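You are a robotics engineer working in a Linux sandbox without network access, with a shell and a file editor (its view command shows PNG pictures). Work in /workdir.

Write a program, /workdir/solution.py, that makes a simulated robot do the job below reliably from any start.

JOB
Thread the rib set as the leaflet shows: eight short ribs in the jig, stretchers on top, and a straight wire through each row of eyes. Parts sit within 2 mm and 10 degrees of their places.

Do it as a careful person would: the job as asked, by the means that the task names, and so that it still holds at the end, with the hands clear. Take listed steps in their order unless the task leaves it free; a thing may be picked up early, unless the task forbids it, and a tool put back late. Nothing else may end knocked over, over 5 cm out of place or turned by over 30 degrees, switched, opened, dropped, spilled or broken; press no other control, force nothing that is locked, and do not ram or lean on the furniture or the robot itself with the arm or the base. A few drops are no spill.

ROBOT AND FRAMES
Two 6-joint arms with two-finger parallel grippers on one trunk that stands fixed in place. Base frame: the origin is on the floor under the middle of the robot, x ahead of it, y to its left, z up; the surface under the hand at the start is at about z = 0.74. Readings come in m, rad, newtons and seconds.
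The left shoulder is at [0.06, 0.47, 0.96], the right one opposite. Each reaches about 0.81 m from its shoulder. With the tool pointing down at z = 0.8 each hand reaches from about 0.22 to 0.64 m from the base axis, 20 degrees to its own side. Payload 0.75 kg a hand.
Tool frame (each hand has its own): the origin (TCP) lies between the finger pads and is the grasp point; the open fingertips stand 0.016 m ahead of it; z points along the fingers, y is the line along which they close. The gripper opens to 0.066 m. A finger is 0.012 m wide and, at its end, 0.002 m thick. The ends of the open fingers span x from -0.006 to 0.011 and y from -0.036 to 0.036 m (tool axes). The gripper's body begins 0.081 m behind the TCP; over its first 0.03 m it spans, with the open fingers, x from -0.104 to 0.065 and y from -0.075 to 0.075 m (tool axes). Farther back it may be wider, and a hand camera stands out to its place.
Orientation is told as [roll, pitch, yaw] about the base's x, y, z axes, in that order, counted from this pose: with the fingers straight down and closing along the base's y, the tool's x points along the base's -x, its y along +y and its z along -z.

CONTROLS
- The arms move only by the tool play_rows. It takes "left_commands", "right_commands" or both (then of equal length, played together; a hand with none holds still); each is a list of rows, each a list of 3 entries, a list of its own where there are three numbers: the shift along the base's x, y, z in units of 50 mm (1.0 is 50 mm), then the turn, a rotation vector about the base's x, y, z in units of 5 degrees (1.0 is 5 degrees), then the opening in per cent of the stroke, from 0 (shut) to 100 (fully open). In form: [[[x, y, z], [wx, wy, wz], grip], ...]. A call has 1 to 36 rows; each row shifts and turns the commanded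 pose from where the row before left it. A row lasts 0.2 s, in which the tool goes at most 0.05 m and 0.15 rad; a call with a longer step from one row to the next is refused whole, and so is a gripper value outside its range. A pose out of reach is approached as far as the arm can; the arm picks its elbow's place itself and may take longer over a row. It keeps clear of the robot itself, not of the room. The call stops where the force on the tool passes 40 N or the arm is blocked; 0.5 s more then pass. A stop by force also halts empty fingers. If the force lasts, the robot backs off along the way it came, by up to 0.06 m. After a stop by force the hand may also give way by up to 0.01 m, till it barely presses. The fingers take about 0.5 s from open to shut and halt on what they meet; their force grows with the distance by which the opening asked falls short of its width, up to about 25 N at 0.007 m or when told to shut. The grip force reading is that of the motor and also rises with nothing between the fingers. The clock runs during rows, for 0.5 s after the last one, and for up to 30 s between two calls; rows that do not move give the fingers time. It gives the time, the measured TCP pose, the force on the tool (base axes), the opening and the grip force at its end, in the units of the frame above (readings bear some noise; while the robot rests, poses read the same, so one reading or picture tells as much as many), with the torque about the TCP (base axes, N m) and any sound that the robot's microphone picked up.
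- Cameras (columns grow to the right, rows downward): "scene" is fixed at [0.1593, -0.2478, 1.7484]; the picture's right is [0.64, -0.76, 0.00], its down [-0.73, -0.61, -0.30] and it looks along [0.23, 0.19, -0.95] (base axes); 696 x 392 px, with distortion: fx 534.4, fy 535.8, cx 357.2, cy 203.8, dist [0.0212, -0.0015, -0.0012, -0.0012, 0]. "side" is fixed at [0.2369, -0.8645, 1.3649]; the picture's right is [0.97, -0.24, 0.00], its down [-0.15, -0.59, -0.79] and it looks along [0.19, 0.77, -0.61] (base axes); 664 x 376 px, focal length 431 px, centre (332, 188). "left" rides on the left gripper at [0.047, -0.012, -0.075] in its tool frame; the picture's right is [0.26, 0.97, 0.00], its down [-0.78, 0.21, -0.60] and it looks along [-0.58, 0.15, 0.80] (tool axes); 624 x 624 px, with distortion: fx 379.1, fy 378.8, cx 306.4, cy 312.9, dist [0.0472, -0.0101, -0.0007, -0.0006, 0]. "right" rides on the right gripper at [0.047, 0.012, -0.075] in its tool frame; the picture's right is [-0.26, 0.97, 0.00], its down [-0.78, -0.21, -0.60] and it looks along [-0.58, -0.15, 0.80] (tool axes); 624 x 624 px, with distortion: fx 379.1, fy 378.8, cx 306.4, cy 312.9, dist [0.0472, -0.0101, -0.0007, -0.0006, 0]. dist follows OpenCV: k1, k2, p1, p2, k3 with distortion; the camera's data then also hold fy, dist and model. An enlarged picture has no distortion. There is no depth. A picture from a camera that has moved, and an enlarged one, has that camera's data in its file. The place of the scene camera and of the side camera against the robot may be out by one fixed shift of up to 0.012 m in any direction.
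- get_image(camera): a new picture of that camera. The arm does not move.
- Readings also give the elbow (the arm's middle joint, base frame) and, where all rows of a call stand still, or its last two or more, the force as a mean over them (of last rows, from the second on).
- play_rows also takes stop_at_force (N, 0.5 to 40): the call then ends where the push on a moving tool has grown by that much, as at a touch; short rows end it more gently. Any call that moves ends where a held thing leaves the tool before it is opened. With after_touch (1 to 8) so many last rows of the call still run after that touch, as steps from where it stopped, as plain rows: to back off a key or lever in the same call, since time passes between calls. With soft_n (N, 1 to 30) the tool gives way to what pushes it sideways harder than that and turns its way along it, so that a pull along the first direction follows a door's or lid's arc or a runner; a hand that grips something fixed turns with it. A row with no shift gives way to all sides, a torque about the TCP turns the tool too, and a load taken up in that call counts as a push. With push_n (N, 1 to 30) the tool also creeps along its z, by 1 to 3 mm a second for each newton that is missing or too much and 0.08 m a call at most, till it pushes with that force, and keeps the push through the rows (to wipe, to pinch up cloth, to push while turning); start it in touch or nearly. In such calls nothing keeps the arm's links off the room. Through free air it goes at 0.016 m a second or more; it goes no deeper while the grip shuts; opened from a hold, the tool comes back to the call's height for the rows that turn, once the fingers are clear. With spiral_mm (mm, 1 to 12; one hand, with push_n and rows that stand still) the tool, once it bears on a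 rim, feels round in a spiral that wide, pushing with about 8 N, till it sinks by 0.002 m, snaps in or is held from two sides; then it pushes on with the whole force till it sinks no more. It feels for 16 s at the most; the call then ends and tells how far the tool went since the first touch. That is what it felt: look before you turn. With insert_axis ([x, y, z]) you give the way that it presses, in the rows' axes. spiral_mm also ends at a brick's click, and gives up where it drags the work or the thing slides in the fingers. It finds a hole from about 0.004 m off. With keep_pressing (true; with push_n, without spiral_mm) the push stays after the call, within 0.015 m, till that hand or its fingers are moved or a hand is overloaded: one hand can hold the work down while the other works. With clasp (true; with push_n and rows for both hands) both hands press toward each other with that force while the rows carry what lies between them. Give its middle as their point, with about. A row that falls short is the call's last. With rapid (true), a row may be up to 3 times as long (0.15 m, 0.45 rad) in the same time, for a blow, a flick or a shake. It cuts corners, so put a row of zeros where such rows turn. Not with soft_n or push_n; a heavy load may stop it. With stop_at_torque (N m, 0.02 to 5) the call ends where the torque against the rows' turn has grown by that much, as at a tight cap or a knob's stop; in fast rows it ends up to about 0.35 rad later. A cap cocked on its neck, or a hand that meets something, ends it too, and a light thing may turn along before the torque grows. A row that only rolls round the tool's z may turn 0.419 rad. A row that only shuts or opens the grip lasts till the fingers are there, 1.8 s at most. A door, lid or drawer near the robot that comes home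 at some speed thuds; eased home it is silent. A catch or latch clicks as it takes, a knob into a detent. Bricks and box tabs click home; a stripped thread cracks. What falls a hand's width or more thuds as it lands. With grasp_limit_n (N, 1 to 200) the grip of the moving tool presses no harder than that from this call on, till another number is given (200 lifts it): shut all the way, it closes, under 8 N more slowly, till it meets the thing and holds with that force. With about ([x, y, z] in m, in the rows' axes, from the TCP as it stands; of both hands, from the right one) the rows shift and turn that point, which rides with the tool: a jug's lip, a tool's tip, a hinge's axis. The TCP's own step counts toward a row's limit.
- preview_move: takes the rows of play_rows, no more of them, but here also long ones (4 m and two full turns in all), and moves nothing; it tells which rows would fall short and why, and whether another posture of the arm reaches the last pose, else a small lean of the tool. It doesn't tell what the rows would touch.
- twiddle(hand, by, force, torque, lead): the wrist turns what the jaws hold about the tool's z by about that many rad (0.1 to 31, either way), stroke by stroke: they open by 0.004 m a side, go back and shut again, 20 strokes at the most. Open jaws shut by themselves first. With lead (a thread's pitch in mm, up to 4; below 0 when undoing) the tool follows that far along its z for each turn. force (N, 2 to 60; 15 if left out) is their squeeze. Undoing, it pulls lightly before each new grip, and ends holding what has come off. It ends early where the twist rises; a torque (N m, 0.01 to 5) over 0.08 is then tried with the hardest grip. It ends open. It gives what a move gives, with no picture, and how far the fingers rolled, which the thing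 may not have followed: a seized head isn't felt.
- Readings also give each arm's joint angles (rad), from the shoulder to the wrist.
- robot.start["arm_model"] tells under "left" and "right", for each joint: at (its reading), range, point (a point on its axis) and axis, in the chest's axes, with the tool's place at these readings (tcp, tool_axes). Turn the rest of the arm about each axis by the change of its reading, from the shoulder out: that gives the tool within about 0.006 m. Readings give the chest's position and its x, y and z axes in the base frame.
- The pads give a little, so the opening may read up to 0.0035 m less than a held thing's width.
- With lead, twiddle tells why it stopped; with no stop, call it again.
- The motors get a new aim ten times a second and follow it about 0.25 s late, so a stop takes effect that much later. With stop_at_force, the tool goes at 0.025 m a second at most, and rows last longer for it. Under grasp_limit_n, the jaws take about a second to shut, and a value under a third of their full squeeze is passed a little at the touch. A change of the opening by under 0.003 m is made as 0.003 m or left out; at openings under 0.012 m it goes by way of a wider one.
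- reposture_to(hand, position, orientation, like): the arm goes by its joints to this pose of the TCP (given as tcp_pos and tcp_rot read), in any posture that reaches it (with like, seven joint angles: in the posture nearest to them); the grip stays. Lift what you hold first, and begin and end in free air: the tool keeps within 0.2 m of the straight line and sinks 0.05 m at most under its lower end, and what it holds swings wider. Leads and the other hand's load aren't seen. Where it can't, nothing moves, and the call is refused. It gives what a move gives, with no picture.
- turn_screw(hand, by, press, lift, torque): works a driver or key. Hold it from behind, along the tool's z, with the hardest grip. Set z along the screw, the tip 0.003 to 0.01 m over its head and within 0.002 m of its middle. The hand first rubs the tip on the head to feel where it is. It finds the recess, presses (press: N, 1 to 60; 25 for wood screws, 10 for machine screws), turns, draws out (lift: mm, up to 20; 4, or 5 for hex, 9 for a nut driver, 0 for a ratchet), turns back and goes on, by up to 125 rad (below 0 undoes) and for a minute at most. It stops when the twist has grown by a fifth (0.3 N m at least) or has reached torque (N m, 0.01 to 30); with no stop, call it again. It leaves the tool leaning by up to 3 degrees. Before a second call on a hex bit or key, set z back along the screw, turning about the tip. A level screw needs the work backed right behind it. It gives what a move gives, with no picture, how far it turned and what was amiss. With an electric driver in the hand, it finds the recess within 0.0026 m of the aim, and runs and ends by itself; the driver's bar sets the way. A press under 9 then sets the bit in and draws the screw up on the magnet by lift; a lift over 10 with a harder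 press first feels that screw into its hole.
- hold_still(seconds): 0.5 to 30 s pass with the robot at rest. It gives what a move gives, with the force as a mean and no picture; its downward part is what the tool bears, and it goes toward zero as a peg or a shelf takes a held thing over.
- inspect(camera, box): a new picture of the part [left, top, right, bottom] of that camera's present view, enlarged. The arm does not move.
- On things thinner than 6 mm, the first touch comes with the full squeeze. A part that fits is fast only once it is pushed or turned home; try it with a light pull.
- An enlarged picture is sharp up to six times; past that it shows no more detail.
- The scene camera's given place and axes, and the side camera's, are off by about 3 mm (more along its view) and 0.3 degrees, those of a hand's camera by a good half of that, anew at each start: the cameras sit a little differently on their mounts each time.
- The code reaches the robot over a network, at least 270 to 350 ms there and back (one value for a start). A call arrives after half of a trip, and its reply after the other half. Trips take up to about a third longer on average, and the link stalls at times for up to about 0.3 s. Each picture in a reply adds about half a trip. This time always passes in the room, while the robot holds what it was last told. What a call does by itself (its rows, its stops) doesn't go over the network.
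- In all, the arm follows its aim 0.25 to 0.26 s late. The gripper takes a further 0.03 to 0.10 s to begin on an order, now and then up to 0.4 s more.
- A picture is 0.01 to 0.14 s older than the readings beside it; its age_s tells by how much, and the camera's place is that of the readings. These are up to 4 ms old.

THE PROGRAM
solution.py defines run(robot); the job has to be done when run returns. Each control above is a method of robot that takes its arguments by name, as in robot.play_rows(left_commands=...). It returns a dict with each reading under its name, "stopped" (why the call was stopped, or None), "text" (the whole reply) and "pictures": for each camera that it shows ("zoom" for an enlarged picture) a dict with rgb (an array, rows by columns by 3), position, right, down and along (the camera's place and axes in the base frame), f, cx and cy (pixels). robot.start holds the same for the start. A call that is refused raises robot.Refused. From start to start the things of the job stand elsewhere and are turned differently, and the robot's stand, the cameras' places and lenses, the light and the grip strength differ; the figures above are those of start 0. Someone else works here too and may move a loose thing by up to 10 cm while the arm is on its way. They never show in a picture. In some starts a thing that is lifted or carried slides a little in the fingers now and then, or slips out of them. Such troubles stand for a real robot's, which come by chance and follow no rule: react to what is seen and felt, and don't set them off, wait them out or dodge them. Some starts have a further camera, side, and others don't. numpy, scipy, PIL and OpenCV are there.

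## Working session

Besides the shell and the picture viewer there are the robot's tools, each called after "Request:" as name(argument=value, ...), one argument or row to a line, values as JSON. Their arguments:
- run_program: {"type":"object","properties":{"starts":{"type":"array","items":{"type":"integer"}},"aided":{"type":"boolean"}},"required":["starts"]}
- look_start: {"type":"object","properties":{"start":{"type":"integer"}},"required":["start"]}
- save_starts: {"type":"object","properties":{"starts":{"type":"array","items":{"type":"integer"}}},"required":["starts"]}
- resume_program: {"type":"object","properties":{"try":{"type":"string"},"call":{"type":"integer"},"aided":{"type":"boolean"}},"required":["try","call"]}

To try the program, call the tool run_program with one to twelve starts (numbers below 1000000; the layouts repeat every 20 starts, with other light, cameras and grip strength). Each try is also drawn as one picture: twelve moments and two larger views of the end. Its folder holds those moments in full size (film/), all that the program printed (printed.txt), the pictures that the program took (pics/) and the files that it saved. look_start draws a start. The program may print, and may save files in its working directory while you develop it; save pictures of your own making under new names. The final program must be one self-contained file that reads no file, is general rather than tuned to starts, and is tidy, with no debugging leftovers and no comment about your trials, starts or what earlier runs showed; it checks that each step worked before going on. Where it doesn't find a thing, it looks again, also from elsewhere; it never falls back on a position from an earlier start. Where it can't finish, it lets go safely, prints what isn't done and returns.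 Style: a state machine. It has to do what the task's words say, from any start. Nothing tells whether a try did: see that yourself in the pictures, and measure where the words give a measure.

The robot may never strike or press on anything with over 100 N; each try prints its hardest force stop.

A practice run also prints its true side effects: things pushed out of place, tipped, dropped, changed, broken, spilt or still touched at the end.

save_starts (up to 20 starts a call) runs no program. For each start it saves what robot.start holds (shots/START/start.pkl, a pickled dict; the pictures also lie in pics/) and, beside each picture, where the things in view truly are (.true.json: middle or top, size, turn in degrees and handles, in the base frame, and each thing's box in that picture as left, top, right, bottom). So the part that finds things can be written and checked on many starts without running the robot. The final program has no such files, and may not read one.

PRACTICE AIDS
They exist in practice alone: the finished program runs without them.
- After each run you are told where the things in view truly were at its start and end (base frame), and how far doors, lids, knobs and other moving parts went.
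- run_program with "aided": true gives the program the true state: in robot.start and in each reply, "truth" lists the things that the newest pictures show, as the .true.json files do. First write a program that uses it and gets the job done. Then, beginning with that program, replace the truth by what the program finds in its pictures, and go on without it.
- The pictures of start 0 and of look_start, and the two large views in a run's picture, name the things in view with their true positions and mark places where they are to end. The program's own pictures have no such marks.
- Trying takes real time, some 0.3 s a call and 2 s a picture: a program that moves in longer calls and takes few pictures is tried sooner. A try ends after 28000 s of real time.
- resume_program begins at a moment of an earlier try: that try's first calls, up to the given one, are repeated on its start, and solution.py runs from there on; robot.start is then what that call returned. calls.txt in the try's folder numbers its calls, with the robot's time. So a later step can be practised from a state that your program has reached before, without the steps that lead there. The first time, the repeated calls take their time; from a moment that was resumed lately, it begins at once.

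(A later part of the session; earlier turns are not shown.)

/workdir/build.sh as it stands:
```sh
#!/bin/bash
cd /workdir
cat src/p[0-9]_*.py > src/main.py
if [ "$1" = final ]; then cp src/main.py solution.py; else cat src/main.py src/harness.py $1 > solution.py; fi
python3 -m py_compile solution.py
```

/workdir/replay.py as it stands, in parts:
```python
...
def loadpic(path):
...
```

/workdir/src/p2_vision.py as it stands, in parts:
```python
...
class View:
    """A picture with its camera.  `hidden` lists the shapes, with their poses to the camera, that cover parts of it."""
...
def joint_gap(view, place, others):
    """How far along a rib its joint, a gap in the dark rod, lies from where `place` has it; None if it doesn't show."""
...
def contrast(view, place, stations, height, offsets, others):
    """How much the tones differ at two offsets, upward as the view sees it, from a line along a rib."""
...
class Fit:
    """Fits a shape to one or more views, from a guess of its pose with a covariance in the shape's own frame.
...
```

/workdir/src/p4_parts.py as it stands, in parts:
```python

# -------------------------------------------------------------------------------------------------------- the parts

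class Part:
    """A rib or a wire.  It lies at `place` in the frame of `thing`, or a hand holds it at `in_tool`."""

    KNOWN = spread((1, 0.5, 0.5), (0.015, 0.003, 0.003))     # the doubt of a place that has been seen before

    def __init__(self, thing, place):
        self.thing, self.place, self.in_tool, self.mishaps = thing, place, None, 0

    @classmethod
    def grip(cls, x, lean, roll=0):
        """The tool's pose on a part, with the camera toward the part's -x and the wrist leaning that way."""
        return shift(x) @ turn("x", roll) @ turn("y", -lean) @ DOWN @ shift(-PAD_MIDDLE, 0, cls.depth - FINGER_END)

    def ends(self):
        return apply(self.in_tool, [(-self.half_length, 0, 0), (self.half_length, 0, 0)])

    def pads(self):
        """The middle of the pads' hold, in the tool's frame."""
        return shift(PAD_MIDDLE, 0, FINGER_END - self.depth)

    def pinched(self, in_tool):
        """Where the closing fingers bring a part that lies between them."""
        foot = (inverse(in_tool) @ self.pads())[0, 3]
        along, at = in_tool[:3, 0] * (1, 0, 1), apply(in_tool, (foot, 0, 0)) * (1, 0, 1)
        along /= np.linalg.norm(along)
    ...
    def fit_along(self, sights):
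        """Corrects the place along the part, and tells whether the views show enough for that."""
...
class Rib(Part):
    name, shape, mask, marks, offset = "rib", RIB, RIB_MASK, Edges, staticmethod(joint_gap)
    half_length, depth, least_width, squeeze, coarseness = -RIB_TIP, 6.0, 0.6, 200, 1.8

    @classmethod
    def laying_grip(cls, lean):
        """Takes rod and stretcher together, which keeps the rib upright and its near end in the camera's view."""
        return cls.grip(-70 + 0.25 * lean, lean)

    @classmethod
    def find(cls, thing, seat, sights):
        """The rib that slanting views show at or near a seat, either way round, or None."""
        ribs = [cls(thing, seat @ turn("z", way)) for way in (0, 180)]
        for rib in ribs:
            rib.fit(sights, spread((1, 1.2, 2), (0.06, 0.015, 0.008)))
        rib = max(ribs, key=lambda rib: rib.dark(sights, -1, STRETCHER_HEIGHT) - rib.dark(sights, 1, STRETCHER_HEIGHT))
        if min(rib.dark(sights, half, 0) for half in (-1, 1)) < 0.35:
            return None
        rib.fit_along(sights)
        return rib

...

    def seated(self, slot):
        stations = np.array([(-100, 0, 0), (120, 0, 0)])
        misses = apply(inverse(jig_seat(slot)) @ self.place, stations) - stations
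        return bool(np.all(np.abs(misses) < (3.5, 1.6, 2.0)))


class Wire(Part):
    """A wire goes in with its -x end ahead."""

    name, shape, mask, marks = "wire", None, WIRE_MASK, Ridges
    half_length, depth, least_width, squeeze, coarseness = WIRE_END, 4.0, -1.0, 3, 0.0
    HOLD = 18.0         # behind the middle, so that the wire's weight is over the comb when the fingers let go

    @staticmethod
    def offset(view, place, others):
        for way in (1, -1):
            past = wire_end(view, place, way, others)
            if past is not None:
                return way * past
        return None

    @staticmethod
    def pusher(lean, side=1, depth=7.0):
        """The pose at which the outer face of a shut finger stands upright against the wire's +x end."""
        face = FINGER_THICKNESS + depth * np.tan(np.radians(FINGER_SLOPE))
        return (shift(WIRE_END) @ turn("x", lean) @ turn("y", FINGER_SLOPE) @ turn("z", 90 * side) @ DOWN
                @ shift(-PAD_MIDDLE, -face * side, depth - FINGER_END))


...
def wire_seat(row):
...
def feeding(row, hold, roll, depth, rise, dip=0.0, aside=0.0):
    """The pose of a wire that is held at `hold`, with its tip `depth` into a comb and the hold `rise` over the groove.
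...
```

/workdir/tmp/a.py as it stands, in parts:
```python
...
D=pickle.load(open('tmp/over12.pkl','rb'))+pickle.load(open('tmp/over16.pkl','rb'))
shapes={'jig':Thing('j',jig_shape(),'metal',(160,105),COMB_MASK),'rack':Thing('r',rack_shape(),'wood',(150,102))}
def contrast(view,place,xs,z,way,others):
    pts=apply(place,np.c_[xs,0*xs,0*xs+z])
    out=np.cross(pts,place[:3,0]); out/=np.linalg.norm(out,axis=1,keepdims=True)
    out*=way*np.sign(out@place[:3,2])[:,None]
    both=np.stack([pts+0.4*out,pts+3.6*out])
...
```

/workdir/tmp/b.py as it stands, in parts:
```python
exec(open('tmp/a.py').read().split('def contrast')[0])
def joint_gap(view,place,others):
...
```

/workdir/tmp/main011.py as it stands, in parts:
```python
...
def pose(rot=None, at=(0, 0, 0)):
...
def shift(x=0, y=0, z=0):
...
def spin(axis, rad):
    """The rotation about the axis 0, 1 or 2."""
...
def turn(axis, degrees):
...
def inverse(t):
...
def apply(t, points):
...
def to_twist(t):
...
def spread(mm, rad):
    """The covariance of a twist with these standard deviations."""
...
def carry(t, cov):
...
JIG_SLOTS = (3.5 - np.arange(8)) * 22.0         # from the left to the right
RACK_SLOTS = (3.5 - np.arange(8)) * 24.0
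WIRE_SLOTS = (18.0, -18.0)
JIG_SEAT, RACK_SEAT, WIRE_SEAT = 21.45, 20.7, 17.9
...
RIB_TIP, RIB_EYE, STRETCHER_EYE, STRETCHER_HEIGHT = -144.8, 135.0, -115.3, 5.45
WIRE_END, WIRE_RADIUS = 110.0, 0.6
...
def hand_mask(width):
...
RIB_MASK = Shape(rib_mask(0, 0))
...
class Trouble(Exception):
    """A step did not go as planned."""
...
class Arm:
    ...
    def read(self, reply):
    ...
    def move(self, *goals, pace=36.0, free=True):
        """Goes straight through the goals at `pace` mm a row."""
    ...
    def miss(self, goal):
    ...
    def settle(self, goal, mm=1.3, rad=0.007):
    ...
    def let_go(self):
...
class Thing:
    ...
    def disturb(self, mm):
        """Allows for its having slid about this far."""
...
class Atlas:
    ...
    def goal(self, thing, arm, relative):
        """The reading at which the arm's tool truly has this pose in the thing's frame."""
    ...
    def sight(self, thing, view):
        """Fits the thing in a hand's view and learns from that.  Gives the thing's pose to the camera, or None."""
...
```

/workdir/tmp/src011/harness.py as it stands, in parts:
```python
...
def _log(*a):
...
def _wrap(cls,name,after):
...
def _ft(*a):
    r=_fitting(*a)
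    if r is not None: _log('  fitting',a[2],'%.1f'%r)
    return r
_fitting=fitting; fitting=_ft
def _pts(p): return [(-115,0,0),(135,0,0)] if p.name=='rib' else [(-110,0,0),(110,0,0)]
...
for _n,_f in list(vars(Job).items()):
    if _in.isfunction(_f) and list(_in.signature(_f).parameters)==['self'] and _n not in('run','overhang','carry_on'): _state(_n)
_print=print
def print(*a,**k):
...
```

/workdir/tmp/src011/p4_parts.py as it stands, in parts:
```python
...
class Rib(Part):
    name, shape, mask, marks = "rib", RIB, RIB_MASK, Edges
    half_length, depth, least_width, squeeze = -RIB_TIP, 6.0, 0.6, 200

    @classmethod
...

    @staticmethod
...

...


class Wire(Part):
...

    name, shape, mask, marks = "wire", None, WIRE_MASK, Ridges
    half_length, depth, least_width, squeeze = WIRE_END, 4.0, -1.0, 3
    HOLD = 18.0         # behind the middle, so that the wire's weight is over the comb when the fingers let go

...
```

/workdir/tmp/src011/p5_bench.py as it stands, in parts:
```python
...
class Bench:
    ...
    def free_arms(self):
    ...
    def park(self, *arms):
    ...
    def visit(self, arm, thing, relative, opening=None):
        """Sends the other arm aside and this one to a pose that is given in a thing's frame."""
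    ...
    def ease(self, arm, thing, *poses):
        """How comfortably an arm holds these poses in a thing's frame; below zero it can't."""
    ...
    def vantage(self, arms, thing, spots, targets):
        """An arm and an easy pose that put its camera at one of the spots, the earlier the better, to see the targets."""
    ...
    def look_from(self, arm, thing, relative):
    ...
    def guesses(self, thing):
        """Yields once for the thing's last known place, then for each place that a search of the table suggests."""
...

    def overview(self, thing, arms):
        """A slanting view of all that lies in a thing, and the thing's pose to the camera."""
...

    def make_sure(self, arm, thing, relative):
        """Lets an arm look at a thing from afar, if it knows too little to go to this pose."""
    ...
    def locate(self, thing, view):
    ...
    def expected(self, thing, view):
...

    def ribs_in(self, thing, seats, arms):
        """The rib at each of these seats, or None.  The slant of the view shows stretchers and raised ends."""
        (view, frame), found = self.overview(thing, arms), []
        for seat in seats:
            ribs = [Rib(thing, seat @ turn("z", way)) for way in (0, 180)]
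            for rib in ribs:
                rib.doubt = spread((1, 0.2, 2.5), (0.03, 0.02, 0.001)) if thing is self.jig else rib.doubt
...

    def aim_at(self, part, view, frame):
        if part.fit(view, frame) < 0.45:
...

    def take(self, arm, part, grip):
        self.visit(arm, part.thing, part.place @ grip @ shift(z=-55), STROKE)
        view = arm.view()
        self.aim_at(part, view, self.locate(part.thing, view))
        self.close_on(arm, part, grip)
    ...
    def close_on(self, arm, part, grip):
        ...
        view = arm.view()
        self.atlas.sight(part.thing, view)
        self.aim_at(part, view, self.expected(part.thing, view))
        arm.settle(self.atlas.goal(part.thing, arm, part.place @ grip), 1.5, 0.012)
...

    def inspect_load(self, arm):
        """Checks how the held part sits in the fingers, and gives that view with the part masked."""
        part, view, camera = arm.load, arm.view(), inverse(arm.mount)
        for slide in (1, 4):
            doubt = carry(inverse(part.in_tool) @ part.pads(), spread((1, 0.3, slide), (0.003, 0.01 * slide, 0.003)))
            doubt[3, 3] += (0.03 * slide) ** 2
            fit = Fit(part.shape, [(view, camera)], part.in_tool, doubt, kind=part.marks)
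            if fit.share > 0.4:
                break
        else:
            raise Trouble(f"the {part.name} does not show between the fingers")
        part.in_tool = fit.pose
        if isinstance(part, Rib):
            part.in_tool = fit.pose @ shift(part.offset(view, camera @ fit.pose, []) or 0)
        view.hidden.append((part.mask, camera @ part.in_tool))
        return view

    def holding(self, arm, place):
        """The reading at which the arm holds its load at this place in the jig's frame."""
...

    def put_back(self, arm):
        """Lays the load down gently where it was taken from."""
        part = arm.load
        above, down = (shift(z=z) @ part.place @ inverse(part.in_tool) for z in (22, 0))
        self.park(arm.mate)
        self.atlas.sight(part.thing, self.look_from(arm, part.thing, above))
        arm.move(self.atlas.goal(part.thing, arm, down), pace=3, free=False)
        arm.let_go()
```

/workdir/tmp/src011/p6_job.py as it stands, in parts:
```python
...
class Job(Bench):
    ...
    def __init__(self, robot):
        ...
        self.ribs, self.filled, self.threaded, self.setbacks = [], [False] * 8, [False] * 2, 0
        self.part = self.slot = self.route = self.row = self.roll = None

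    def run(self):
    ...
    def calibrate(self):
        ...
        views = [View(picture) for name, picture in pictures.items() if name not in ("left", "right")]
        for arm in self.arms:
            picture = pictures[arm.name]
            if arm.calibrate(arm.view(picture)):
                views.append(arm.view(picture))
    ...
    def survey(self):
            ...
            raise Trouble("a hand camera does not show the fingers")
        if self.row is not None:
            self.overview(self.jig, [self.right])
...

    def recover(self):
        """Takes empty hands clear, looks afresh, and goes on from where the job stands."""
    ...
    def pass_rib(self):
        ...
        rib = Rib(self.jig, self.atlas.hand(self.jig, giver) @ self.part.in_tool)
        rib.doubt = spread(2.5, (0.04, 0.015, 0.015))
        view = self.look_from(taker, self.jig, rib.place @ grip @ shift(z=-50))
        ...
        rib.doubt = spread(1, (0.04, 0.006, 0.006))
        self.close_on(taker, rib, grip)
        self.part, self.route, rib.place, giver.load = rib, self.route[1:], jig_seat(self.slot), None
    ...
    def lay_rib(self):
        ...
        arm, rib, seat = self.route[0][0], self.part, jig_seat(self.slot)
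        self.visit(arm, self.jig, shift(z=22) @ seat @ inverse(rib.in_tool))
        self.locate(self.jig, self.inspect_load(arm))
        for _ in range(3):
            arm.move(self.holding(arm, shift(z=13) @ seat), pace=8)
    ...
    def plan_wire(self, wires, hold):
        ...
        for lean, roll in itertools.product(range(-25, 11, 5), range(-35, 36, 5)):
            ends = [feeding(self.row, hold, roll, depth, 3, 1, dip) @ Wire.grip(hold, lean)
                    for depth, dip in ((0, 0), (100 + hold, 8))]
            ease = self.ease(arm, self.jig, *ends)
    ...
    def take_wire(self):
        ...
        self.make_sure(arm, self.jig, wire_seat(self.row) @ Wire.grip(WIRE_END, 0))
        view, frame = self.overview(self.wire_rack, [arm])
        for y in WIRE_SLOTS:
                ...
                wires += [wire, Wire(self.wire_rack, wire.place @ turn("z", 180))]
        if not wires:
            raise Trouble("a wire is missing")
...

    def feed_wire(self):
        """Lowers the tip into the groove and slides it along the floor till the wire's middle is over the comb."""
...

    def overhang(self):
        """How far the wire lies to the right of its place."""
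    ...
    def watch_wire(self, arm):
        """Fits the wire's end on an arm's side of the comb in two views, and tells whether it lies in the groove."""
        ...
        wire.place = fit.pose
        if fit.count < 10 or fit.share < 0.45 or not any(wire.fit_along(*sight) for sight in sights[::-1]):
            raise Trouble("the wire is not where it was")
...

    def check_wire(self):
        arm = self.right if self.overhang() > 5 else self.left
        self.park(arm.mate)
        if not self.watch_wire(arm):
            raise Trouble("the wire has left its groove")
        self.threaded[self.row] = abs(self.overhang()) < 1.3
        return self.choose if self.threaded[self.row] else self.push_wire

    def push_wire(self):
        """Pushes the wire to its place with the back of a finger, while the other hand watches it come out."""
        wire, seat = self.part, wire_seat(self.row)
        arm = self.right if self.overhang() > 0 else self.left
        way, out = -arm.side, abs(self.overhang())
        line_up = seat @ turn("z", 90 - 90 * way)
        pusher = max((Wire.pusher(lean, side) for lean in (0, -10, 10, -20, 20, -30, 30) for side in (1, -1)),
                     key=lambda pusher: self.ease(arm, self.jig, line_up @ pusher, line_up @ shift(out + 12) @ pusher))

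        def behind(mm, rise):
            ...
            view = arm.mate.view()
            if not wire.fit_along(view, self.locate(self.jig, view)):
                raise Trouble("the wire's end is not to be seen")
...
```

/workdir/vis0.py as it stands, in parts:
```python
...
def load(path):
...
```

```bash
cd /workdir && python3 - <<'EOF'
p='src/p5_bench.py'; s=open(p).read()
a=s.index('    def overview(self'); b=s.index('    def make_sure(')
s=s[:a]+'''    def slant(self, thing, arms, sides):
        """A slanting view of all that lies in a thing, from one of these sides, and the thing's pose to the camera."""
        length, width = thing.half_size
        targets = list(itertools.product(np.linspace(-0.8, 0.8, 5) * length, np.linspace(-0.8, 0.8, 5) * width, [20]))
        spots = [(x, side * (width + 75), 225) for x in (0, -60) for side in sides]
        arm, relative = self.vantage(arms, thing, spots, targets)
        self.park(arm.mate)
        view = self.look_from(arm, thing, relative)
        return view, self.locate(thing, view)

    def overview(self, thing, arms):
        """A slanting view of a thing, wherever that stands now."""
        for _ in self.guesses(thing):
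            with contextlib.suppress(Trouble):
                return self.slant(thing, arms, (1, -1))
        raise Trouble(f"the {thing.name} is not to be found")

    def overviews(self, thing, arms):
        """Slanting views from both sides, where they can be had: together they tell a raised part from a shifted one."""
        sights = [self.overview(thing, arms)]
        with contextlib.suppress(Trouble):
            sights.append(self.slant(thing, self.free_arms(), [-np.sign(inverse(sights[0][1])[1, 3])]))
        return sights

'''+s[b:]
a=s.index('    def ribs_in(self'); b=s.index('    # ------',a)
s=s[:a]+'''    def ribs_in(self, thing, seats, arms):
        """The rib at each of these seats, or None."""
        sights = self.overviews(thing, arms)
        return [Rib.find(thing, seat, sights) for seat in seats]

'''+s[b:]
a=s.index('    def aim_at(self'); b=s.index('    def take(self')
s=s[:a]+'''    def aim_at(self, part, sights, doubt=Part.KNOWN):
        if part.fit(sights, doubt) < 0.45:
            raise Trouble(f"the {part.name} is not where it was")

'''+s[b:]
s=s.replace('self.aim_at(part, view, self.locate(part.thing, view))','self.aim_at(part, [(view, self.locate(part.thing, view))])')
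s=s.replace('''        self.atlas.sight(part.thing, view)
        self.aim_at(part, view, self.expected(part.thing, view))''','''        self.atlas.sight(part.thing, view)
        self.aim_at(part, [(view, self.expected(part.thing, view))])''')
a=s.index('    def inspect_load(self'); b=s.index('    def holding(self')
s=s[:a]+'''    def inspect_load(self, arm):
        """Checks how far the held part has sunk or tipped between the pads, and gives that view with the part masked."""
        part, view, camera = arm.load, arm.view(), inverse(arm.mount)
        pads = inverse(part.in_tool) @ part.pads()
        doubt = carry(pads, spread((1, 0.15, part.sinking), (0.002, 0.04, 0.001))) + spread(0, (0.03, 0, 0))
        fit = Fit(part.shape, [(view, camera)], part.in_tool, doubt, kind=part.marks)
        if fit.share < 0.4:
            raise Trouble(f"the {part.name} does not show between the fingers")
        sunk, tipped = to_twist(inverse(part.pads()) @ fit.pose @ pads)[[2, 4]]
        tipped -= np.clip(tipped, -0.025, 0.025)        # what the view can't tell from its own error
        part.in_tool = part.pads() @ pose(spin(1, tipped), (0, 0, sunk)) @ inverse(pads)
        view.hidden.append((part.mask, camera @ fit.pose))
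        return view

'''+s[b:]
a=s.index('    def put_back(self')
s=s[:a]+'''    def put_back(self, arm):
        """Lays the load down gently where it was taken from."""
        part = arm.load
        above, down = (shift(z=z) @ part.place @ inverse(part.in_tool) for z in (30, 0))
        self.park(arm.mate)
        if self.atlas.sight(part.thing, self.look_from(arm, part.thing, above)) is None:
            with contextlib.suppress(Trouble):
                self.overview(part.thing, [arm])
            self.atlas.sight(part.thing, self.look_from(arm, part.thing, above))
        self.lower(arm, part.thing, down)
        arm.let_go()

    def lower(self, arm, thing, relative):
        """Lines the hand up over a pose in a thing's frame, and brings it down slowly."""
        above = self.atlas.goal(thing, arm, shift(z=13) @ relative)
        arm.move(above, pace=8)
        arm.settle(above)
        arm.move(self.atlas.goal(thing, arm, shift(z=-0.3) @ relative), pace=3, free=False)
        thing.disturb(0.3)
'''
open(p,'w').write(s)

p='src/p4_parts.py'; s=open(p).read()
s=s.replace('half_length, depth, least_width, squeeze, coarseness = -RIB_TIP, 6.0, 0.6, 200, 1.8','half_length, depth, least_width, squeeze = -RIB_TIP, 6.0, 0.6, 200\n    coarseness, sinking = 1.8, 2.0')
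s=s.replace('half_length, depth, least_width, squeeze, coarseness = WIRE_END, 4.0, -1.0, 3, 0.0','half_length, depth, least_width, squeeze = WIRE_END, 4.0, -1.0, 3\n    coarseness, sinking = 0.0, 0.2')
s=s.replace('''    @staticmethod
    def pusher(''','''    @classmethod
    def find(cls, thing, seat, sights):
        """The wire that the views show at or near a seat, or None."""
        wire = cls(thing, seat)
        found = wire.fit(sights, spread((1, 1.5, 0.8), (0.01, 0.004, 0.012))) > 0.45 and wire.fit_along(sights)
        return wire if found else None

    @staticmethod
    def pusher(''')
open(p,'w').write(s)

p='src/p6_job.py'; s=open(p).read()
s=s.replace('''        self.part = self.slot = self.route = self.row = self.roll = None
''','''        self.part = self.slot = self.route = self.row = self.roll = self.inserted = None
''')
a=s.index('        if self.row is not None:'); b=s.index('    def recover(')
s=s[:a]+'''        in_jig = self.ribs_in(self.jig, map(jig_seat, range(8)), self.arms)
        self.filled = [rib is not None and rib.seated(slot) for slot, rib in enumerate(in_jig)]
        if all(self.filled):
            return self.check_wire if self.inserted else self.choose
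        if self.inserted or any(self.threaded):
            raise Trouble("a rib has risen from its slot")
        in_rack = self.ribs_in(self.rack, [shift(0, y, RACK_SEAT) for y in RACK_SLOTS], [self.left])
        self.ribs = [rib for rib, done in zip(in_jig + in_rack, self.filled + [False] * 8) if rib and not done]
        if len(self.ribs) < self.filled.count(False):
            raise Trouble("a rib is missing")
        return self.choose

'''+s[b:]
s=s.replace('''        for arm in self.arms:
            if arm.load:
                arm.load.mishaps += 1''','''        if self.right.load and self.inserted:
            return self.withdraw_wire
        for arm in self.arms:
            if arm.load:
                arm.load.mishaps += 1''')
a=s.index('        rib.doubt = spread(2.5'); b=s.index('        self.close_on(taker')
s=s[:a]+'''        sights, above = [], grip @ shift(z=-50)
        aside = max((turn("x", roll) @ above for roll in (-28, 28)),
                    key=lambda relative: self.ease(taker, self.jig, rib.place @ relative))
        for relative in (aside, above):
            view = self.look_from(taker, self.jig, rib.place @ relative)
            view.hidden.append((RIB_MASK, self.expected(self.jig, view) @ rib.place))
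            self.atlas.sight(self.jig, view)
            view.hidden.pop()
            sights.append((view, self.expected(self.jig, view)))
        self.aim_at(rib, sights, spread(2, (0.04, 0.003, 0.008)) + carry(shift(70), spread(0, (0, 0.03, 0))))
        rib.fit_along(sights[:1])
'''+s[b:]
a=s.index('        self.visit(arm, self.jig, shift(z=22)'); b=s.index('            self.locate(self.jig, self.inspect_load(arm))\n            if arm.miss')
s=s[:a]+'''        self.visit(arm, self.jig, shift(z=28) @ seat @ inverse(rib.in_tool))
        self.locate(self.jig, self.inspect_load(arm))
        for _ in range(3):
            self.lower(arm, self.jig, seat @ inverse(rib.in_tool))
'''+s[b:]
s=s.replace('''            ends = [feeding(self.row, hold, roll, depth, 3, 1, dip) @ Wire.grip(hold, lean)
                    for depth, dip in ((0, 0), (100 + hold, 8))]''','''            ends = [feeding(self.row, hold, roll, depth, 3, dip) @ Wire.grip(hold, lean)
                    for depth, dip in ((0, 0), (12, 16), (100 + hold, 29))]''')
a=s.index('        view, frame = self.overview(self.wire_rack'); b=s.index('        if not wires:')
s=s[:a]+'''        sights = self.overviews(self.wire_rack, [arm])
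        for wire in filter(None, (Wire.find(self.wire_rack, shift(0, y, WIRE_SEAT), sights) for y in WIRE_SLOTS)):
            wires += [wire, Wire(self.wire_rack, wire.place @ turn("z", 180))]
'''+s[b:]
a=s.index('    def feed_wire('); b=s.index('    def overhang(')
s=s[:a]+'''    def feeding(self, depth, rise=3.0, dip=0.0, aside=0.0):
        hold = (inverse(self.part.in_tool) @ self.part.pads())[0, 3]
        return feeding(self.row, hold, self.roll, depth, rise, dip, aside)

    def feed_wire(self):
        """Works the tip down into the groove and slides it along the floor till the wire's middle is over the comb."""
        arm, wire, last = self.right, self.part, WIRE_END + Wire.HOLD - 11
        self.visit(arm, self.jig, self.feeding(last - 5, 24, -24) @ inverse(wire.in_tool))
        self.locate(self.jig, self.inspect_load(arm))
        over = self.feeding(6, 11, -9)
        arm.move(self.holding(arm, self.feeding(6, 24, -24)), self.holding(arm, over), pace=20)
        self.inspect_load(arm)
        arm.settle(self.holding(arm, over))
        self.inserted = wire
        for depth, dip, aside in Wire.ENTRY + [(depth, 2.5, 0) for depth in np.linspace(30, last, 5)]:
            pressed, lying = self.feeding(depth, 3, dip, aside), self.feeding(depth, 3, 0, aside)
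            goal, wire.in_tool = self.holding(arm, pressed), wire.in_tool @ inverse(pressed) @ lying
            arm.move(goal, pace=4)
            if arm.miss(goal)[0] > 5:
                raise Trouble("the wire catches")
        return self.release_wire

    def release_wire(self):
        self.jig.disturb(0.5)
        self.part = Wire(self.jig, self.feeding(WIRE_END + Wire.HOLD - 11, 0))
        self.right.let_go()
        return self.check_wire

    def withdraw_wire(self):
        """Pulls the held wire out of the comb and lays it back, for a fresh grip."""
        arm = self.right
        arm.move(self.holding(arm, self.feeding(-10)), pace=6)
        self.inserted = None
        self.put_back(arm)
        return self.survey

'''+s[b:]
s=s.replace('not any(wire.fit_along(*sight) for sight in sights[::-1])','not wire.fit_along(sights)')
s=s.replace('if not wire.fit_along(view, self.locate(self.jig, view)):','if not wire.fit_along([(view, self.locate(self.jig, view))]):')
a=s.index('    def check_wire('); b=s.index('    def push_wire(')
s=s[:a]+'''    def check_wire(self):
        """Looks at the wire's outer end, and at both ends once it is near its place."""
        overhangs = []
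        for arm in self.arms if self.overhang() < 5 else [self.right]:
            self.park(arm.mate)
            if not self.watch_wire(arm):
                raise Trouble("the wire has left its groove")
            overhangs.append(self.overhang())
        self.part.place = wire_seat(self.row) @ shift(np.mean(overhangs))
        if abs(self.overhang()) > 1.2:
            return self.push_wire
        self.threaded[self.row], self.inserted = True, None
        return self.choose

'''+s[b:]
s=s.replace('''        way, out = -arm.side, abs(self.overhang())
''','''        way, out = -arm.side, abs(self.overhang())
        wire.mishaps += 1
        if wire.mishaps > 6:
            raise Trouble("the wire will not stay in the middle")
''')
open(p,'w').write(s)
p='src/p4_parts.py'; s=open(p).read()
s=s.replace('''when the fingers let go
''','''when the fingers let go
    ENTRY = [(6, 4, 0), (8, 3, 2), (11, 7, -2), (13, 3, 0)]     # depth, dip and sway, which work the tip to the floor
''')
open(p,'w').write(s)

p='src/harness.py'; s=open(p).read()
s=s.replace('''    r=_fitting(*a)
    if r is not None: _log('  fitting',a[2],'%.1f'%r)
    return r
_fitting=fitting; fitting=_ft''','''    r=joint_gap(*a); _log('  gap',r)
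    return r
Rib.offset=staticmethod(_ft)
_wrap(Rib,'dark',lambda p,r,s,half,h:h==0 and _log('  dark',half,h,'%.2f'%r))''')
s=s.replace("_n not in('run','overhang','carry_on')","_n not in('run','overhang','carry_on')")
open(p,'w').write(s)
EOF
./build.sh && cat > tmp/d.py <<'EOF'
exec(open('tmp/a.py').read().split('def contrast')[0])
import collections
res=[];t0=time.time()
for d in D[::2]:
    v=View(loadpic(d['path']),d['tool']@d['mount'],[(hand_mask(round(d['width']*2)/2),inverse(d['mount']))])
    th=shapes[d['name']]; slots,seat=(JIG_SLOTS,JIG_SEAT) if d['name']=='jig' else (RACK_SLOTS,RACK_SEAT)
    for k,y in enumerate(slots):
        tr=[(p,a) for p,a in d['ribs'] if abs(p[1]-y)<9 and abs(p[0])<20 and p[2]<40]
        state='none' if not tr else ('up' if tr[0][0][2]>seat+5 else ('fwd' if abs(tr[0][1])<20 else 'rev'))
        S=[(v,d['frame'])]
        r=Rib.find(th,shift(0,y,seat),S)
        got='none' if r is None else ('fwd' if r.place[0,0]>0 else 'rev')
        m=np.zeros(6) if r is None else (apply(inverse(shift(0,y,seat)@turn('z',180*(got=='rev')))@r.place,[(-100,0,0),(120,0,0)])-[(-100,0,0),(120,0,0)]).ravel()
        res.append((d['name'],state,got,m,d['run'],d['n'],k))
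print(time.time()-t0,len(D))
print(collections.Counter(r[:3] for r in res))
for name in('rack','jig'):
    a=np.array([r[3] for r in res if r[0]==name and r[1]==r[2]!='none']); print(name,len(a),a.mean(0),a.std(0),np.abs(a).max(0))
for r in res:
    if r[1]!=r[2] or (np.abs(r[3])>(3.5,1.6,2)*2).any(): print(r)
EOF
python3 - < tmp/d.py
```

```text
52.61253046989441 138
Counter({('jig', 'fwd', 'fwd'): 149, ('jig', 'none', 'none'): 135, ('rack', 'none', 'none'): 77, ('rack', 'fwd', 'fwd'): 74, ('jig', 'fwd', 'rev'): 46, ('jig', 'none', 'fwd'): 32, ('rack', 'rev', 'rev'): 13, ('rack', 'fwd', 'rev'): 12, ('rack', 'none', 'rev'): 5, ('jig', 'up', 'fwd'): 4, ('rack', 'none', 'fwd'): 2, ('jig', 'none', 'rev'): 2, ('rack', 'fwd', 'none'): 1})
rack 87 [ 0.   -0.09 -0.48 -0.   -0.07 -0.21] [0.   0.28 0.57 0.   0.23 0.5 ] [0.   0.87 1.33 0.   0.6  1.64]
jig 149 [ 0.   -0.15 -0.3  -0.   -0.15  0.1 ] [0.   0.18 0.37 0.   0.18 0.36] [0.   0.56 1.03 0.   0.64 1.  ]
('rack', 'fwd', 'none', array([0., 0., 0., 0., 0., 0.]), '011_start13', 3, 7)
('jig', 'none', 'fwd', array([ 0.  , -1.69,  5.72,  0.  , -1.7 ,  5.77]), '011_start13', 22, 7)
('jig', 'fwd', 'rev', array([ 0.  ,  0.4 , -0.95, -0.  ,  0.61,  0.22]), '011_start13', 59, 0)
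('jig', 'fwd', 'rev', array([ 0.  ,  0.41, -1.48, -0.  ,  0.12, -0.89]), '011_start13', 59, 1)
('jig', 'none', 'fwd', array([-0.  , -1.76,  5.81, -0.  , -1.75,  5.81]), '011_start13', 59, 7)
('jig', 'fwd', 'rev', array([ 0.  ,  0.38, -0.97, -0.  ,  0.62,  0.36]), '011_start13', 104, 0)
('jig', 'fwd', 'rev', array([-0.  ,  0.45, -1.49, -0.  ,  0.11, -0.9 ]), '011_start13', 104, 1)
('jig', 'none', 'fwd', array([ 0.  , -1.63,  5.67,  0.  , -1.65,  5.71]), '011_start13', 104, 7)
('jig', 'fwd', 'rev', array([ 0.  ,  0.41, -1.49,  0.  ,  0.1 , -0.89]), '011_start13', 141, 1)
('jig', 'none', 'fwd', array([ 0.  , -1.68,  5.78,  0.  , -1.69,  5.91]), '011_start13', 141, 7)
('rack', 'none', 'fwd', array([ 0.  , -0.7 ,  2.03, -0.  , -0.71,  2.33]), '011_start13', 170, 7)
('jig', 'none', 'fwd', array([ 0.  , -1.55,  5.5 ,  0.  , -1.55,  5.41]), '011_start14', 5, 7)
('jig', 'fwd', 'rev', array([ 0.  , -0.01, -1.06, -0.  ,  0.09,  0.06]), '011_start14', 44, 0)
('jig', 'fwd', 'rev', array([ 0.  ,  0.53, -1.42, -0.  ,  0.24, -0.85]), '011_start14', 44, 1)
('jig', 'none', 'fwd', array([ 0.  , -1.75,  5.78,  0.  , -1.77,  5.92]), '011_start14', 44, 7)
('jig', 'fwd', 'rev', array([ 0.  ,  0.03,  0.38,  0.  ,  0.01, -0.05]), '011_start14', 195, 0)
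('jig', 'none', 'fwd', array([ 0.  , -1.82,  6.05,  0.  , -1.76,  5.83]), '011_start15', 5, 7)
('jig', 'fwd', 'rev', array([ 0.  ,  0.25, -1.02, -0.  ,  0.12, -0.03]), '011_start15', 44, 0)
('jig', 'none', 'fwd', array([ 0.  , -1.69,  5.81,  0.  , -1.67,  5.74]), '011_start15', 44, 7)
('jig', 'fwd', 'rev', array([ 0.  ,  0.18, -0.95, -0.  ,  0.12,  0.13]), '011_start15', 80, 0)
('jig', 'fwd', 'rev', array([ 0.  ,  1.  , -1.34, -0.  ,  0.69, -0.74]), '011_start15', 80, 1)
('jig', 'none', 'fwd', array([ 0.  , -1.77,  5.96,  0.  , -1.72,  5.73]), '011_start15', 80, 7)
('jig', 'fwd', 'rev', array([ 0.  ,  0.19, -0.95, -0.  ,  0.1 ,  0.12]), '011_start15', 124, 0)
('jig', 'none', 'fwd', array([ 0.  , -1.77,  5.88,  0.  , -1.74,  5.86]), '011_start15', 124, 7)
('jig', 'fwd', 'rev', array([ 0.  ,  0.03,  0.2 ,  0.  , -0.05,  0.11]), '011_start15', 176, 0)
('jig', 'up', 'fwd', array([ 0.05,  0.45,  0.85, -0.06,  3.84,  7.21]), '011_start15', 176, 7)
('jig', 'fwd', 'rev', array([-0.  ,  0.99, -1.33, -0.  ,  0.72, -0.7 ]), '011_start15', 181, 1)
('jig', 'up', 'fwd', array([ 0.01, -0.17,  0.34, -0.01, -0.72,  2.77]), '011_start15', 181, 7)
('jig', 'fwd', 'rev', array([ 0.  ,  0.15, -0.92, -0.  ,  0.1 ,  0.19]), '011_start15', 191, 0)
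('jig', 'fwd', 'rev', array([ 0.  ,  0.95, -1.32, -0.  ,  0.67, -0.73]), '011_start15', 191, 1)
('jig', 'up', 'fwd', array([ 0.01, -0.16,  0.31, -0.01, -0.72,  2.68]), '011_start15', 191, 7)
('jig', 'fwd', 'rev', array([ 0.  ,  0.17, -0.95, -0.  ,  0.07,  0.12]), '011_start15', 201, 0)
('jig', 'fwd', 'rev', array([-0.  ,  0.96, -1.33, -0.  ,  0.66, -0.72]), '011_start15', 201, 1)
('jig', 'up', 'fwd', array([ 0.01, -0.16,  0.31, -0.01, -0.72,  2.71]), '011_start15', 201, 7)
('rack', 'none', 'rev', array([ 0.  , -0.6 ,  1.86, -0.  , -0.46,  1.44]), '011_start15', 229, 0)
('rack', 'none', 'rev', array([ 0.  , -0.53,  1.67,  0.  , -0.44,  1.42]), '011_start15', 239, 0)
('rack', 'none', 'rev', array([-0.  , -0.58,  2.02, -0.  , -0.52,  1.8 ]), '011_start15', 249, 0)
('rack', 'none', 'rev', array([ 0.  , -0.58,  1.91,  0.  , -0.5 ,  1.67]), '011_start15', 259, 0)
('rack', 'none', 'rev', array([ 0.  , -0.57,  1.7 , -0.  , -0.44,  1.37]), '011_start15', 269, 0)
('jig', 'none', 'rev', array([16.19,  4.82, -2.76, 16.02, -2.2 ,  2.31]), '011_start15', 293, 7)
('jig', 'none', 'fwd', array([  0.18,  -0.52,   2.66,  -0.21,   2.38, -10.14]), '011_start15', 298, 7)
('rack', 'fwd', 'rev', array([ 0.  , -0.08, -0.77, -0.  , -0.12,  0.35]), '011_start17', 3, 0)
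('jig', 'fwd', 'rev', array([ 0.  ,  0.3 , -0.99, -0.  ,  0.33, -0.05]), '011_start18', 24, 0)
('jig', 'none', 'fwd', array([ 0.  , -1.73,  5.82,  0.  , -1.74,  5.76]), '011_start18', 24, 7)
('jig', 'fwd', 'rev', array([ 0.  ,  0.29, -1.03, -0.  ,  0.34,  0.01]), '011_start18', 62, 0)
('jig', 'fwd', 'rev', array([ 0.  ,  0.45, -1.54, -0.  ,  0.39, -0.72]), '011_start18', 62, 1)
('jig', 'none', 'fwd', array([ 0.  , -1.61,  5.59,  0.  , -1.66,  5.67]), '011_start18', 62, 7)
('jig', 'fwd', 'rev', array([ 0.  ,  0.29, -1.01, -0.  ,  0.32,  0.04]), '011_start18', 101, 0)
('jig', 'fwd', 'rev', array([ 0.  ,  0.45, -1.54,  0.  ,  0.36, -0.73]), '011_start18', 101, 1)
('jig', 'none', 'fwd', array([ 0.  , -1.65,  5.56,  0.  , -1.67,  5.59]), '011_start18', 101, 7)
('jig', 'fwd', 'rev', array([ 0.  ,  0.26, -1.  , -0.  ,  0.3 ,  0.06]), '011_start18', 135, 0)
('jig', 'fwd', 'rev', array([ 0.  ,  0.41, -1.53, -0.  ,  0.37, -0.71]), '011_start18', 135, 1)
('jig', 'none', 'fwd', array([ 0.  , -1.73,  5.67,  0.  , -1.77,  5.8 ]), '011_start18', 135, 7)
('jig', 'none', 'fwd', array([-0.  , -1.72,  6.  , -0.  , -1.72,  5.95]), '011_start16', 24, 7)
('jig', 'fwd', 'rev', array([ 0.  ,  0.4 , -1.5 , -0.  ,  0.15, -0.88]), '011_start16', 63, 1)
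('jig', 'none', 'fwd', array([ 0.  , -1.71,  5.83,  0.  , -1.72,  5.96]), '011_start16', 63, 7)
('jig', 'fwd', 'rev', array([ 0.  ,  0.41, -1.51, -0.  ,  0.13, -0.86]), '011_start16', 99, 1)
('jig', 'none', 'rev', array([-0.  ,  1.7 ,  5.67, -0.01,  1.98,  7.24]), '011_start16', 99, 7)
('rack', 'none', 'fwd', array([-0.  , -0.71,  2.32, -0.  , -0.75,  2.52]), '011_start16', 118, 7)
('jig', 'fwd', 'rev', array([ 0.  ,  0.02, -0.96, -0.  , -0.46,  0.71]), '011_start16', 199, 7)
('jig', 'none', 'fwd', array([ 0.  , -1.63,  5.63,  0.  , -1.64,  5.63]), '011_start19', 5, 7)
('jig', 'fwd', 'rev', array([ 0.  ,  0.59, -0.9 , -0.  ,  0.54,  0.13]), '011_start19', 45, 0)
('jig', 'none', 'fwd', array([ 0.  , -1.66,  5.68,  0.  , -1.67,  5.66]), '011_start19', 45, 7)
('jig', 'fwd', 'rev', array([ 0.  ,  0.58, -0.87, -0.  ,  0.52,  0.13]), '011_start19', 85, 0)
('jig', 'fwd', 'rev', array([ 0.  ,  1.  , -1.3 ,  0.  ,  0.63, -0.74]), '011_start19', 85, 1)
('jig', 'none', 'fwd', array([ 0.  , -1.71,  5.7 ,  0.  , -1.72,  5.81]), '011_start19', 85, 7)
('jig', 'fwd', 'rev', array([ 0.  ,  0.55, -0.89, -0.  ,  0.54,  0.16]), '011_start19', 127, 0)
('jig', 'fwd', 'rev', array([ 0.  ,  0.99, -1.29, -0.  ,  0.64, -0.74]), '011_start19', 127, 1)
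('jig', 'none', 'fwd', array([ 0.  , -1.72,  5.87,  0.  , -1.72,  5.89]), '011_start19', 127, 7)
('jig', 'fwd', 'rev', array([ 0.  ,  0.55, -0.88, -0.  ,  0.52,  0.2 ]), '011_start19', 165, 0)
('jig', 'none', 'fwd', array([ 0.  , -1.73,  5.85,  0.  , -1.74,  5.79]), '011_start20', 5, 7)
('jig', 'none', 'fwd', array([-0.01, -1.81,  5.99, -0.01, -1.79,  5.98]), '011_start21', 5, 7)
('jig', 'fwd', 'rev', array([ 0.  ,  0.08, -1.04, -0.  ,  0.16,  0.07]), '011_start21', 43, 0)
('jig', 'none', 'fwd', array([-0.  , -1.66,  5.94, -0.  , -1.66,  5.89]), '011_start21', 43, 7)
('jig', 'fwd', 'rev', array([ 0.  ,  0.09, -1.03, -0.  ,  0.08,  0.03]), '011_start21', 79, 0)
('jig', 'fwd', 'rev', array([ 0.  ,  1.08, -1.32, -0.  ,  0.65, -0.82]), '011_start21', 79, 1)
('jig', 'none', 'fwd', array([-0.  , -1.67,  5.88, -0.  , -1.68,  5.84]), '011_start21', 79, 7)
('jig', 'fwd', 'rev', array([ 0.  ,  0.15, -1.08, -0.  ,  0.12, -0.06]), '011_start21', 119, 0)
('jig', 'none', 'fwd', array([-0.  , -1.62,  5.73, -0.  , -1.65,  5.8 ]), '011_start21', 119, 7)
('jig', 'fwd', 'rev', array([ 0.  , -0.07,  0.21,  0.  , -0.11,  0.15]), '011_start21', 171, 0)
('jig', 'none', 'fwd', array([ 0.  , -1.7 ,  5.81,  0.  , -1.7 ,  5.77]), '011_start22', 5, 7)
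('jig', 'fwd', 'rev', array([ 0.  ,  0.15, -1.11, -0.  ,  0.54,  0.17]), '011_start22', 48, 0)
('jig', 'none', 'fwd', array([ 0.  , -1.67,  5.82,  0.  , -1.68,  5.81]), '011_start22', 48, 7)
('rack', 'fwd', 'rev', array([ 0.  , -0.04, -0.7 , -0.  ,  0.4 ,  0.4 ]), '011_start22', 69, 0)
('rack', 'fwd', 'rev', array([ 0.  , -0.05, -0.7 , -0.  ,  0.4 ,  0.45]), '011_start22', 73, 0)
('rack', 'fwd', 'rev', array([ 0.  , -0.  , -0.78, -0.  ,  0.36,  0.21]), '011_start22', 77, 0)
('rack', 'fwd', 'rev', array([ 0.  , -0.02, -0.72, -0.  ,  0.35,  0.32]), '011_start22', 81, 0)
('rack', 'fwd', 'rev', array([ 0.  , -0.03, -0.71, -0.  ,  0.38,  0.36]), '011_start22', 85, 0)
('rack', 'fwd', 'rev', array([ 0.  ,  0.5 , -1.12, -0.  ,  0.46, -0.51]), '011_start22', 85, 1)
('rack', 'fwd', 'rev', array([ 0.  , -0.  , -0.79, -0.  ,  0.39,  0.26]), '011_start22', 89, 0)
('rack', 'fwd', 'rev', array([ 0.  , -0.01, -0.78, -0.  ,  0.37,  0.33]), '011_start22', 93, 0)
('rack', 'fwd', 'rev', array([ 0.  , -0.04, -0.69, -0.  ,  0.37,  0.45]), '011_start22', 97, 0)
('rack', 'fwd', 'rev', array([ 0.  ,  0.  , -0.79, -0.  ,  0.38,  0.2 ]), '011_start22', 101, 0)
('rack', 'fwd', 'rev', array([ 0.  , -0.01, -0.76, -0.  ,  0.38,  0.36]), '011_start22', 105, 0)
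('jig', 'none', 'fwd', array([ 0.  , -1.62,  5.56,  0.  , -1.63,  5.61]), '011_start23', 28, 7)
('jig', 'fwd', 'rev', array([ 0.  ,  0.27, -0.93, -0.  ,  0.21,  0.14]), '011_start23', 69, 0)
('jig', 'fwd', 'rev', array([ 0.  ,  0.4 , -1.49, -0.  ,  0.13, -0.86]), '011_start23', 69, 1)
('jig', 'none', 'fwd', array([ 0.  , -1.75,  5.73,  0.  , -1.77,  5.9 ]), '011_start23', 69, 7)
('jig', 'fwd', 'rev', array([ 0.  ,  0.34, -0.97, -0.  ,  0.18, -0.01]), '011_start23', 116, 0)
('jig', 'fwd', 'rev', array([ 0.  ,  0.42, -1.51, -0.  ,  0.14, -0.87]), '011_start23', 116, 1)
('jig', 'none', 'fwd', array([ 0.01, -1.68,  5.64,  0.01, -1.69,  5.76]), '011_start23', 116, 7)
('jig', 'fwd', 'rev', array([ 0.  ,  0.22, -0.91, -0.  ,  0.16,  0.15]), '011_start23', 161, 0)
('jig', 'fwd', 'rev', array([ 0.  ,  0.36, -1.48, -0.  ,  0.09, -0.85]), '011_start23', 161, 1)
('jig', 'none', 'fwd', array([-0.  , -1.81,  5.86, -0.  , -1.8 ,  5.94]), '011_start23', 161, 7)
```

```bash
cd /workdir && python3 - <<'EOF'
p='src/p4_parts.py'; s=open(p).read()
a=s.index('        rib = max(ribs, key=lambda rib: rib.dark'); b=s.index('    def seated(')
s=s[:a]+'''        rib = max(ribs, key=lambda rib: rib.likeness(sights))
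        if rib.likeness(sights) < 0.3:
            return None
        rib.fit_along(sights)
        return rib

    def likeness(self, sights):
        """The weakest contrast along the rib's outline, which is wider on the half that carries the stretcher."""
        stations, medians = np.arange(10, 108, 3), []
        for half, height, beside in ((1, 0, -3.6), (1, 0, 3.2), (-1, 0, -3.6), (-1, STRETCHER_HEIGHT, 3.6)):
            steps = np.concatenate([contrast(view, frame @ self.place, half * stations, height, (-0.4, beside),
                                             [(self.thing.bare, frame)]) for view, frame in sights])
            medians.append(np.median(steps) if len(steps) > 5 else 0.0)
        return min(medians)

'''+s[b:]
open(p,'w').write(s)
p='src/harness.py'; s=open(p).read()
s=s.replace('''_wrap(Rib,'dark',lambda p,r,s,half,h:h==0 and _log('  dark',half,h,'%.2f'%r))''','''_wrap(Rib,'likeness',lambda p,r,s:_log('  like %.2f'%r))''')
open(p,'w').write(s)
s=open('tmp/d.py').read()
s=s.replace("r=Rib.find(","L.clear();r=Rib.find(").replace("res=[];","res=[];L=[];_l=Rib.likeness;Rib.likeness=lambda s,x:(L.append(_l(s,x)),L[-1])[1];").replace("d['n'],k))","d['n'],k,np.array(L[:2])))").replace('D[::2]','D')
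s+='''
for name in('rack','jig'):
  for st in('none','fwd','rev','up'):
    a=np.array([r[-1] for r in res if r[0]==name and r[1]==st])
    if len(a): print(name,st,len(a),np.percentile(a,[0,2,50,98,100],axis=0).T.ravel())
'''
s=s.replace("*2).any(): print(r)","*2).any(): c+=1; c<25 and print(r)").replace("res=[];","c=0;res=[];")
open('tmp/d.py','w').write(s)
EOF
./build.sh && python3 - < tmp/d.py
```

```text
94.2918472290039 138
Counter({('jig', 'none', 'none'): 392, ('jig', 'fwd', 'fwd'): 352, ('rack', 'none', 'none'): 116, ('rack', 'fwd', 'fwd'): 105, ('jig', 'fwd', 'rev'): 71, ('rack', 'rev', 'rev'): 25, ('jig', 'up', 'fwd'): 12, ('rack', 'fwd', 'rev'): 12, ('jig', 'rev', 'rev'): 11, ('rack', 'fwd', 'none'): 6, ('jig', 'none', 'fwd'): 2})
rack 130 [ 0.   -0.1  -0.43 -0.   -0.06 -0.25] [0.   0.28 0.59 0.   0.24 0.52] [0.   0.87 1.35 0.   0.6  1.65]
jig 363 [ 0.1  -0.16 -0.37  0.1  -0.12 -0.05] [1.57 0.2  0.43 1.59 0.28 0.74] [15.19  0.68  3.04 15.54  2.66  8.98]
('rack', 'fwd', 'none', array([0., 0., 0., 0., 0., 0.]), '011_start12', 3, 0, array([0.26, 0.14], dtype=float32))
('rack', 'fwd', 'none', array([0., 0., 0., 0., 0., 0.]), '011_start12', 3, 1, array([0.24, 0.15], dtype=float32))
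('rack', 'fwd', 'none', array([0., 0., 0., 0., 0., 0.]), '011_start13', 3, 7, array([0., 0.]))
('jig', 'fwd', 'rev', array([ 0.  ,  0.43, -0.97, -0.  ,  0.6 ,  0.17]), '011_start13', 40, 0, array([0.61, 0.8 ], dtype=float32))
('jig', 'fwd', 'rev', array([ 0.  ,  0.4 , -0.95, -0.  ,  0.61,  0.22]), '011_start13', 59, 0, array([0.56, 0.8 ], dtype=float32))
('jig', 'fwd', 'rev', array([ 0.  ,  0.38, -0.97, -0.  ,  0.62,  0.36]), '011_start13', 104, 0, array([0.57, 0.78], dtype=float32))
('jig', 'up', 'fwd', array([ 0.01, -1.35,  4.54, -0.01, -0.57,  1.14]), '011_start13', 168, 7, array([0.67, 0.03], dtype=float32))
('jig', 'fwd', 'rev', array([ 0.  ,  0.4 , -0.97, -0.  ,  0.58,  0.18]), '011_start13', 172, 0, array([0.56, 0.79], dtype=float32))
('jig', 'up', 'fwd', array([ 0.01, -1.34,  4.53, -0.02, -0.59,  1.08]), '011_start13', 172, 7, array([0.68, 0.04], dtype=float32))
('rack', 'fwd', 'rev', array([ 0.  , -0.41, -0.77, -0.  ,  0.18,  0.72]), '011_start14', 3, 0, array([0.34, 0.61], dtype=float32))
('jig', 'fwd', 'rev', array([ 0.  ,  0.04, -1.04, -0.  ,  0.1 , -0.03]), '011_start14', 25, 0, array([0.88, 1.02], dtype=float32))
('jig', 'fwd', 'rev', array([ 0.  , -0.01, -1.06, -0.  ,  0.09,  0.06]), '011_start14', 44, 0, array([0.54, 0.9 ], dtype=float32))
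('jig', 'fwd', 'rev', array([ 0.  ,  0.01, -1.06, -0.  ,  0.09,  0.02]), '011_start14', 65, 0, array([0.5 , 0.88], dtype=float32))
('jig', 'fwd', 'rev', array([ 0.  ,  0.53, -1.43, -0.  ,  0.24, -0.81]), '011_start14', 65, 1, array([0.63, 0.69], dtype=float32))
('jig', 'fwd', 'rev', array([ 0.  ,  0.25, -1.02, -0.  ,  0.12, -0.03]), '011_start15', 44, 0, array([0.65, 0.94], dtype=float32))
('jig', 'fwd', 'rev', array([ 0.  ,  0.19, -0.93, -0.  ,  0.16,  0.19]), '011_start15', 62, 0, array([0.61, 0.93], dtype=float32))
('jig', 'fwd', 'rev', array([ 0.  ,  0.18, -0.95, -0.  ,  0.12,  0.13]), '011_start15', 80, 0, array([0.56, 0.93], dtype=float32))
('jig', 'fwd', 'rev', array([ 0.  ,  0.2 , -0.97, -0.  ,  0.08,  0.05]), '011_start15', 102, 0, array([0.51, 0.91], dtype=float32))
('jig', 'fwd', 'rev', array([ 0.  ,  0.19, -0.95, -0.  ,  0.1 ,  0.12]), '011_start15', 124, 0, array([0.56, 0.94], dtype=float32))
('jig', 'fwd', 'rev', array([-0.  ,  0.99, -1.33, -0.  ,  0.67, -0.74]), '011_start15', 143, 1, array([0.65, 0.65], dtype=float32))
('jig', 'up', 'fwd', array([ 0.05,  0.45,  0.85, -0.06,  3.84,  7.21]), '011_start15', 176, 7, array([0.69, 0.51], dtype=float32))
('jig', 'up', 'fwd', array([ 0.01, -0.17,  0.34, -0.01, -0.72,  2.77]), '011_start15', 181, 7, array([0.52, 0.03], dtype=float32))
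('jig', 'fwd', 'rev', array([ 0.  ,  0.15, -0.92, -0.  ,  0.1 ,  0.19]), '011_start15', 191, 0, array([0.59, 0.92], dtype=float32))
('jig', 'up', 'fwd', array([ 0.01, -0.16,  0.31, -0.01, -0.72,  2.68]), '011_start15', 191, 7, array([0.52, 0.03], dtype=float32))
rack none 116 [0.01 0.01 0.01 0.07 0.08 0.01 0.01 0.01 0.07 0.07]
rack fwd 123 [0.   0.25 0.71 0.94 0.96 0.   0.02 0.07 0.73 0.74]
rack rev 25 [0.03 0.03 0.08 0.25 0.26 0.59 0.6  0.69 0.88 0.88]
jig none 394 [0.   0.   0.01 0.03 0.69 0.   0.   0.01 0.02 0.57]
jig fwd 423 [0.44 0.49 0.9  1.2  1.3  0.01 0.02 0.08 0.93 1.11]
jig rev 11 [0.02 0.02 0.04 0.05 0.05 1.1  1.1  1.13 1.14 1.15]
jig up 12 [0.52 0.52 0.53 0.69 0.69 0.03 0.03 0.03 0.4  0.51]
```

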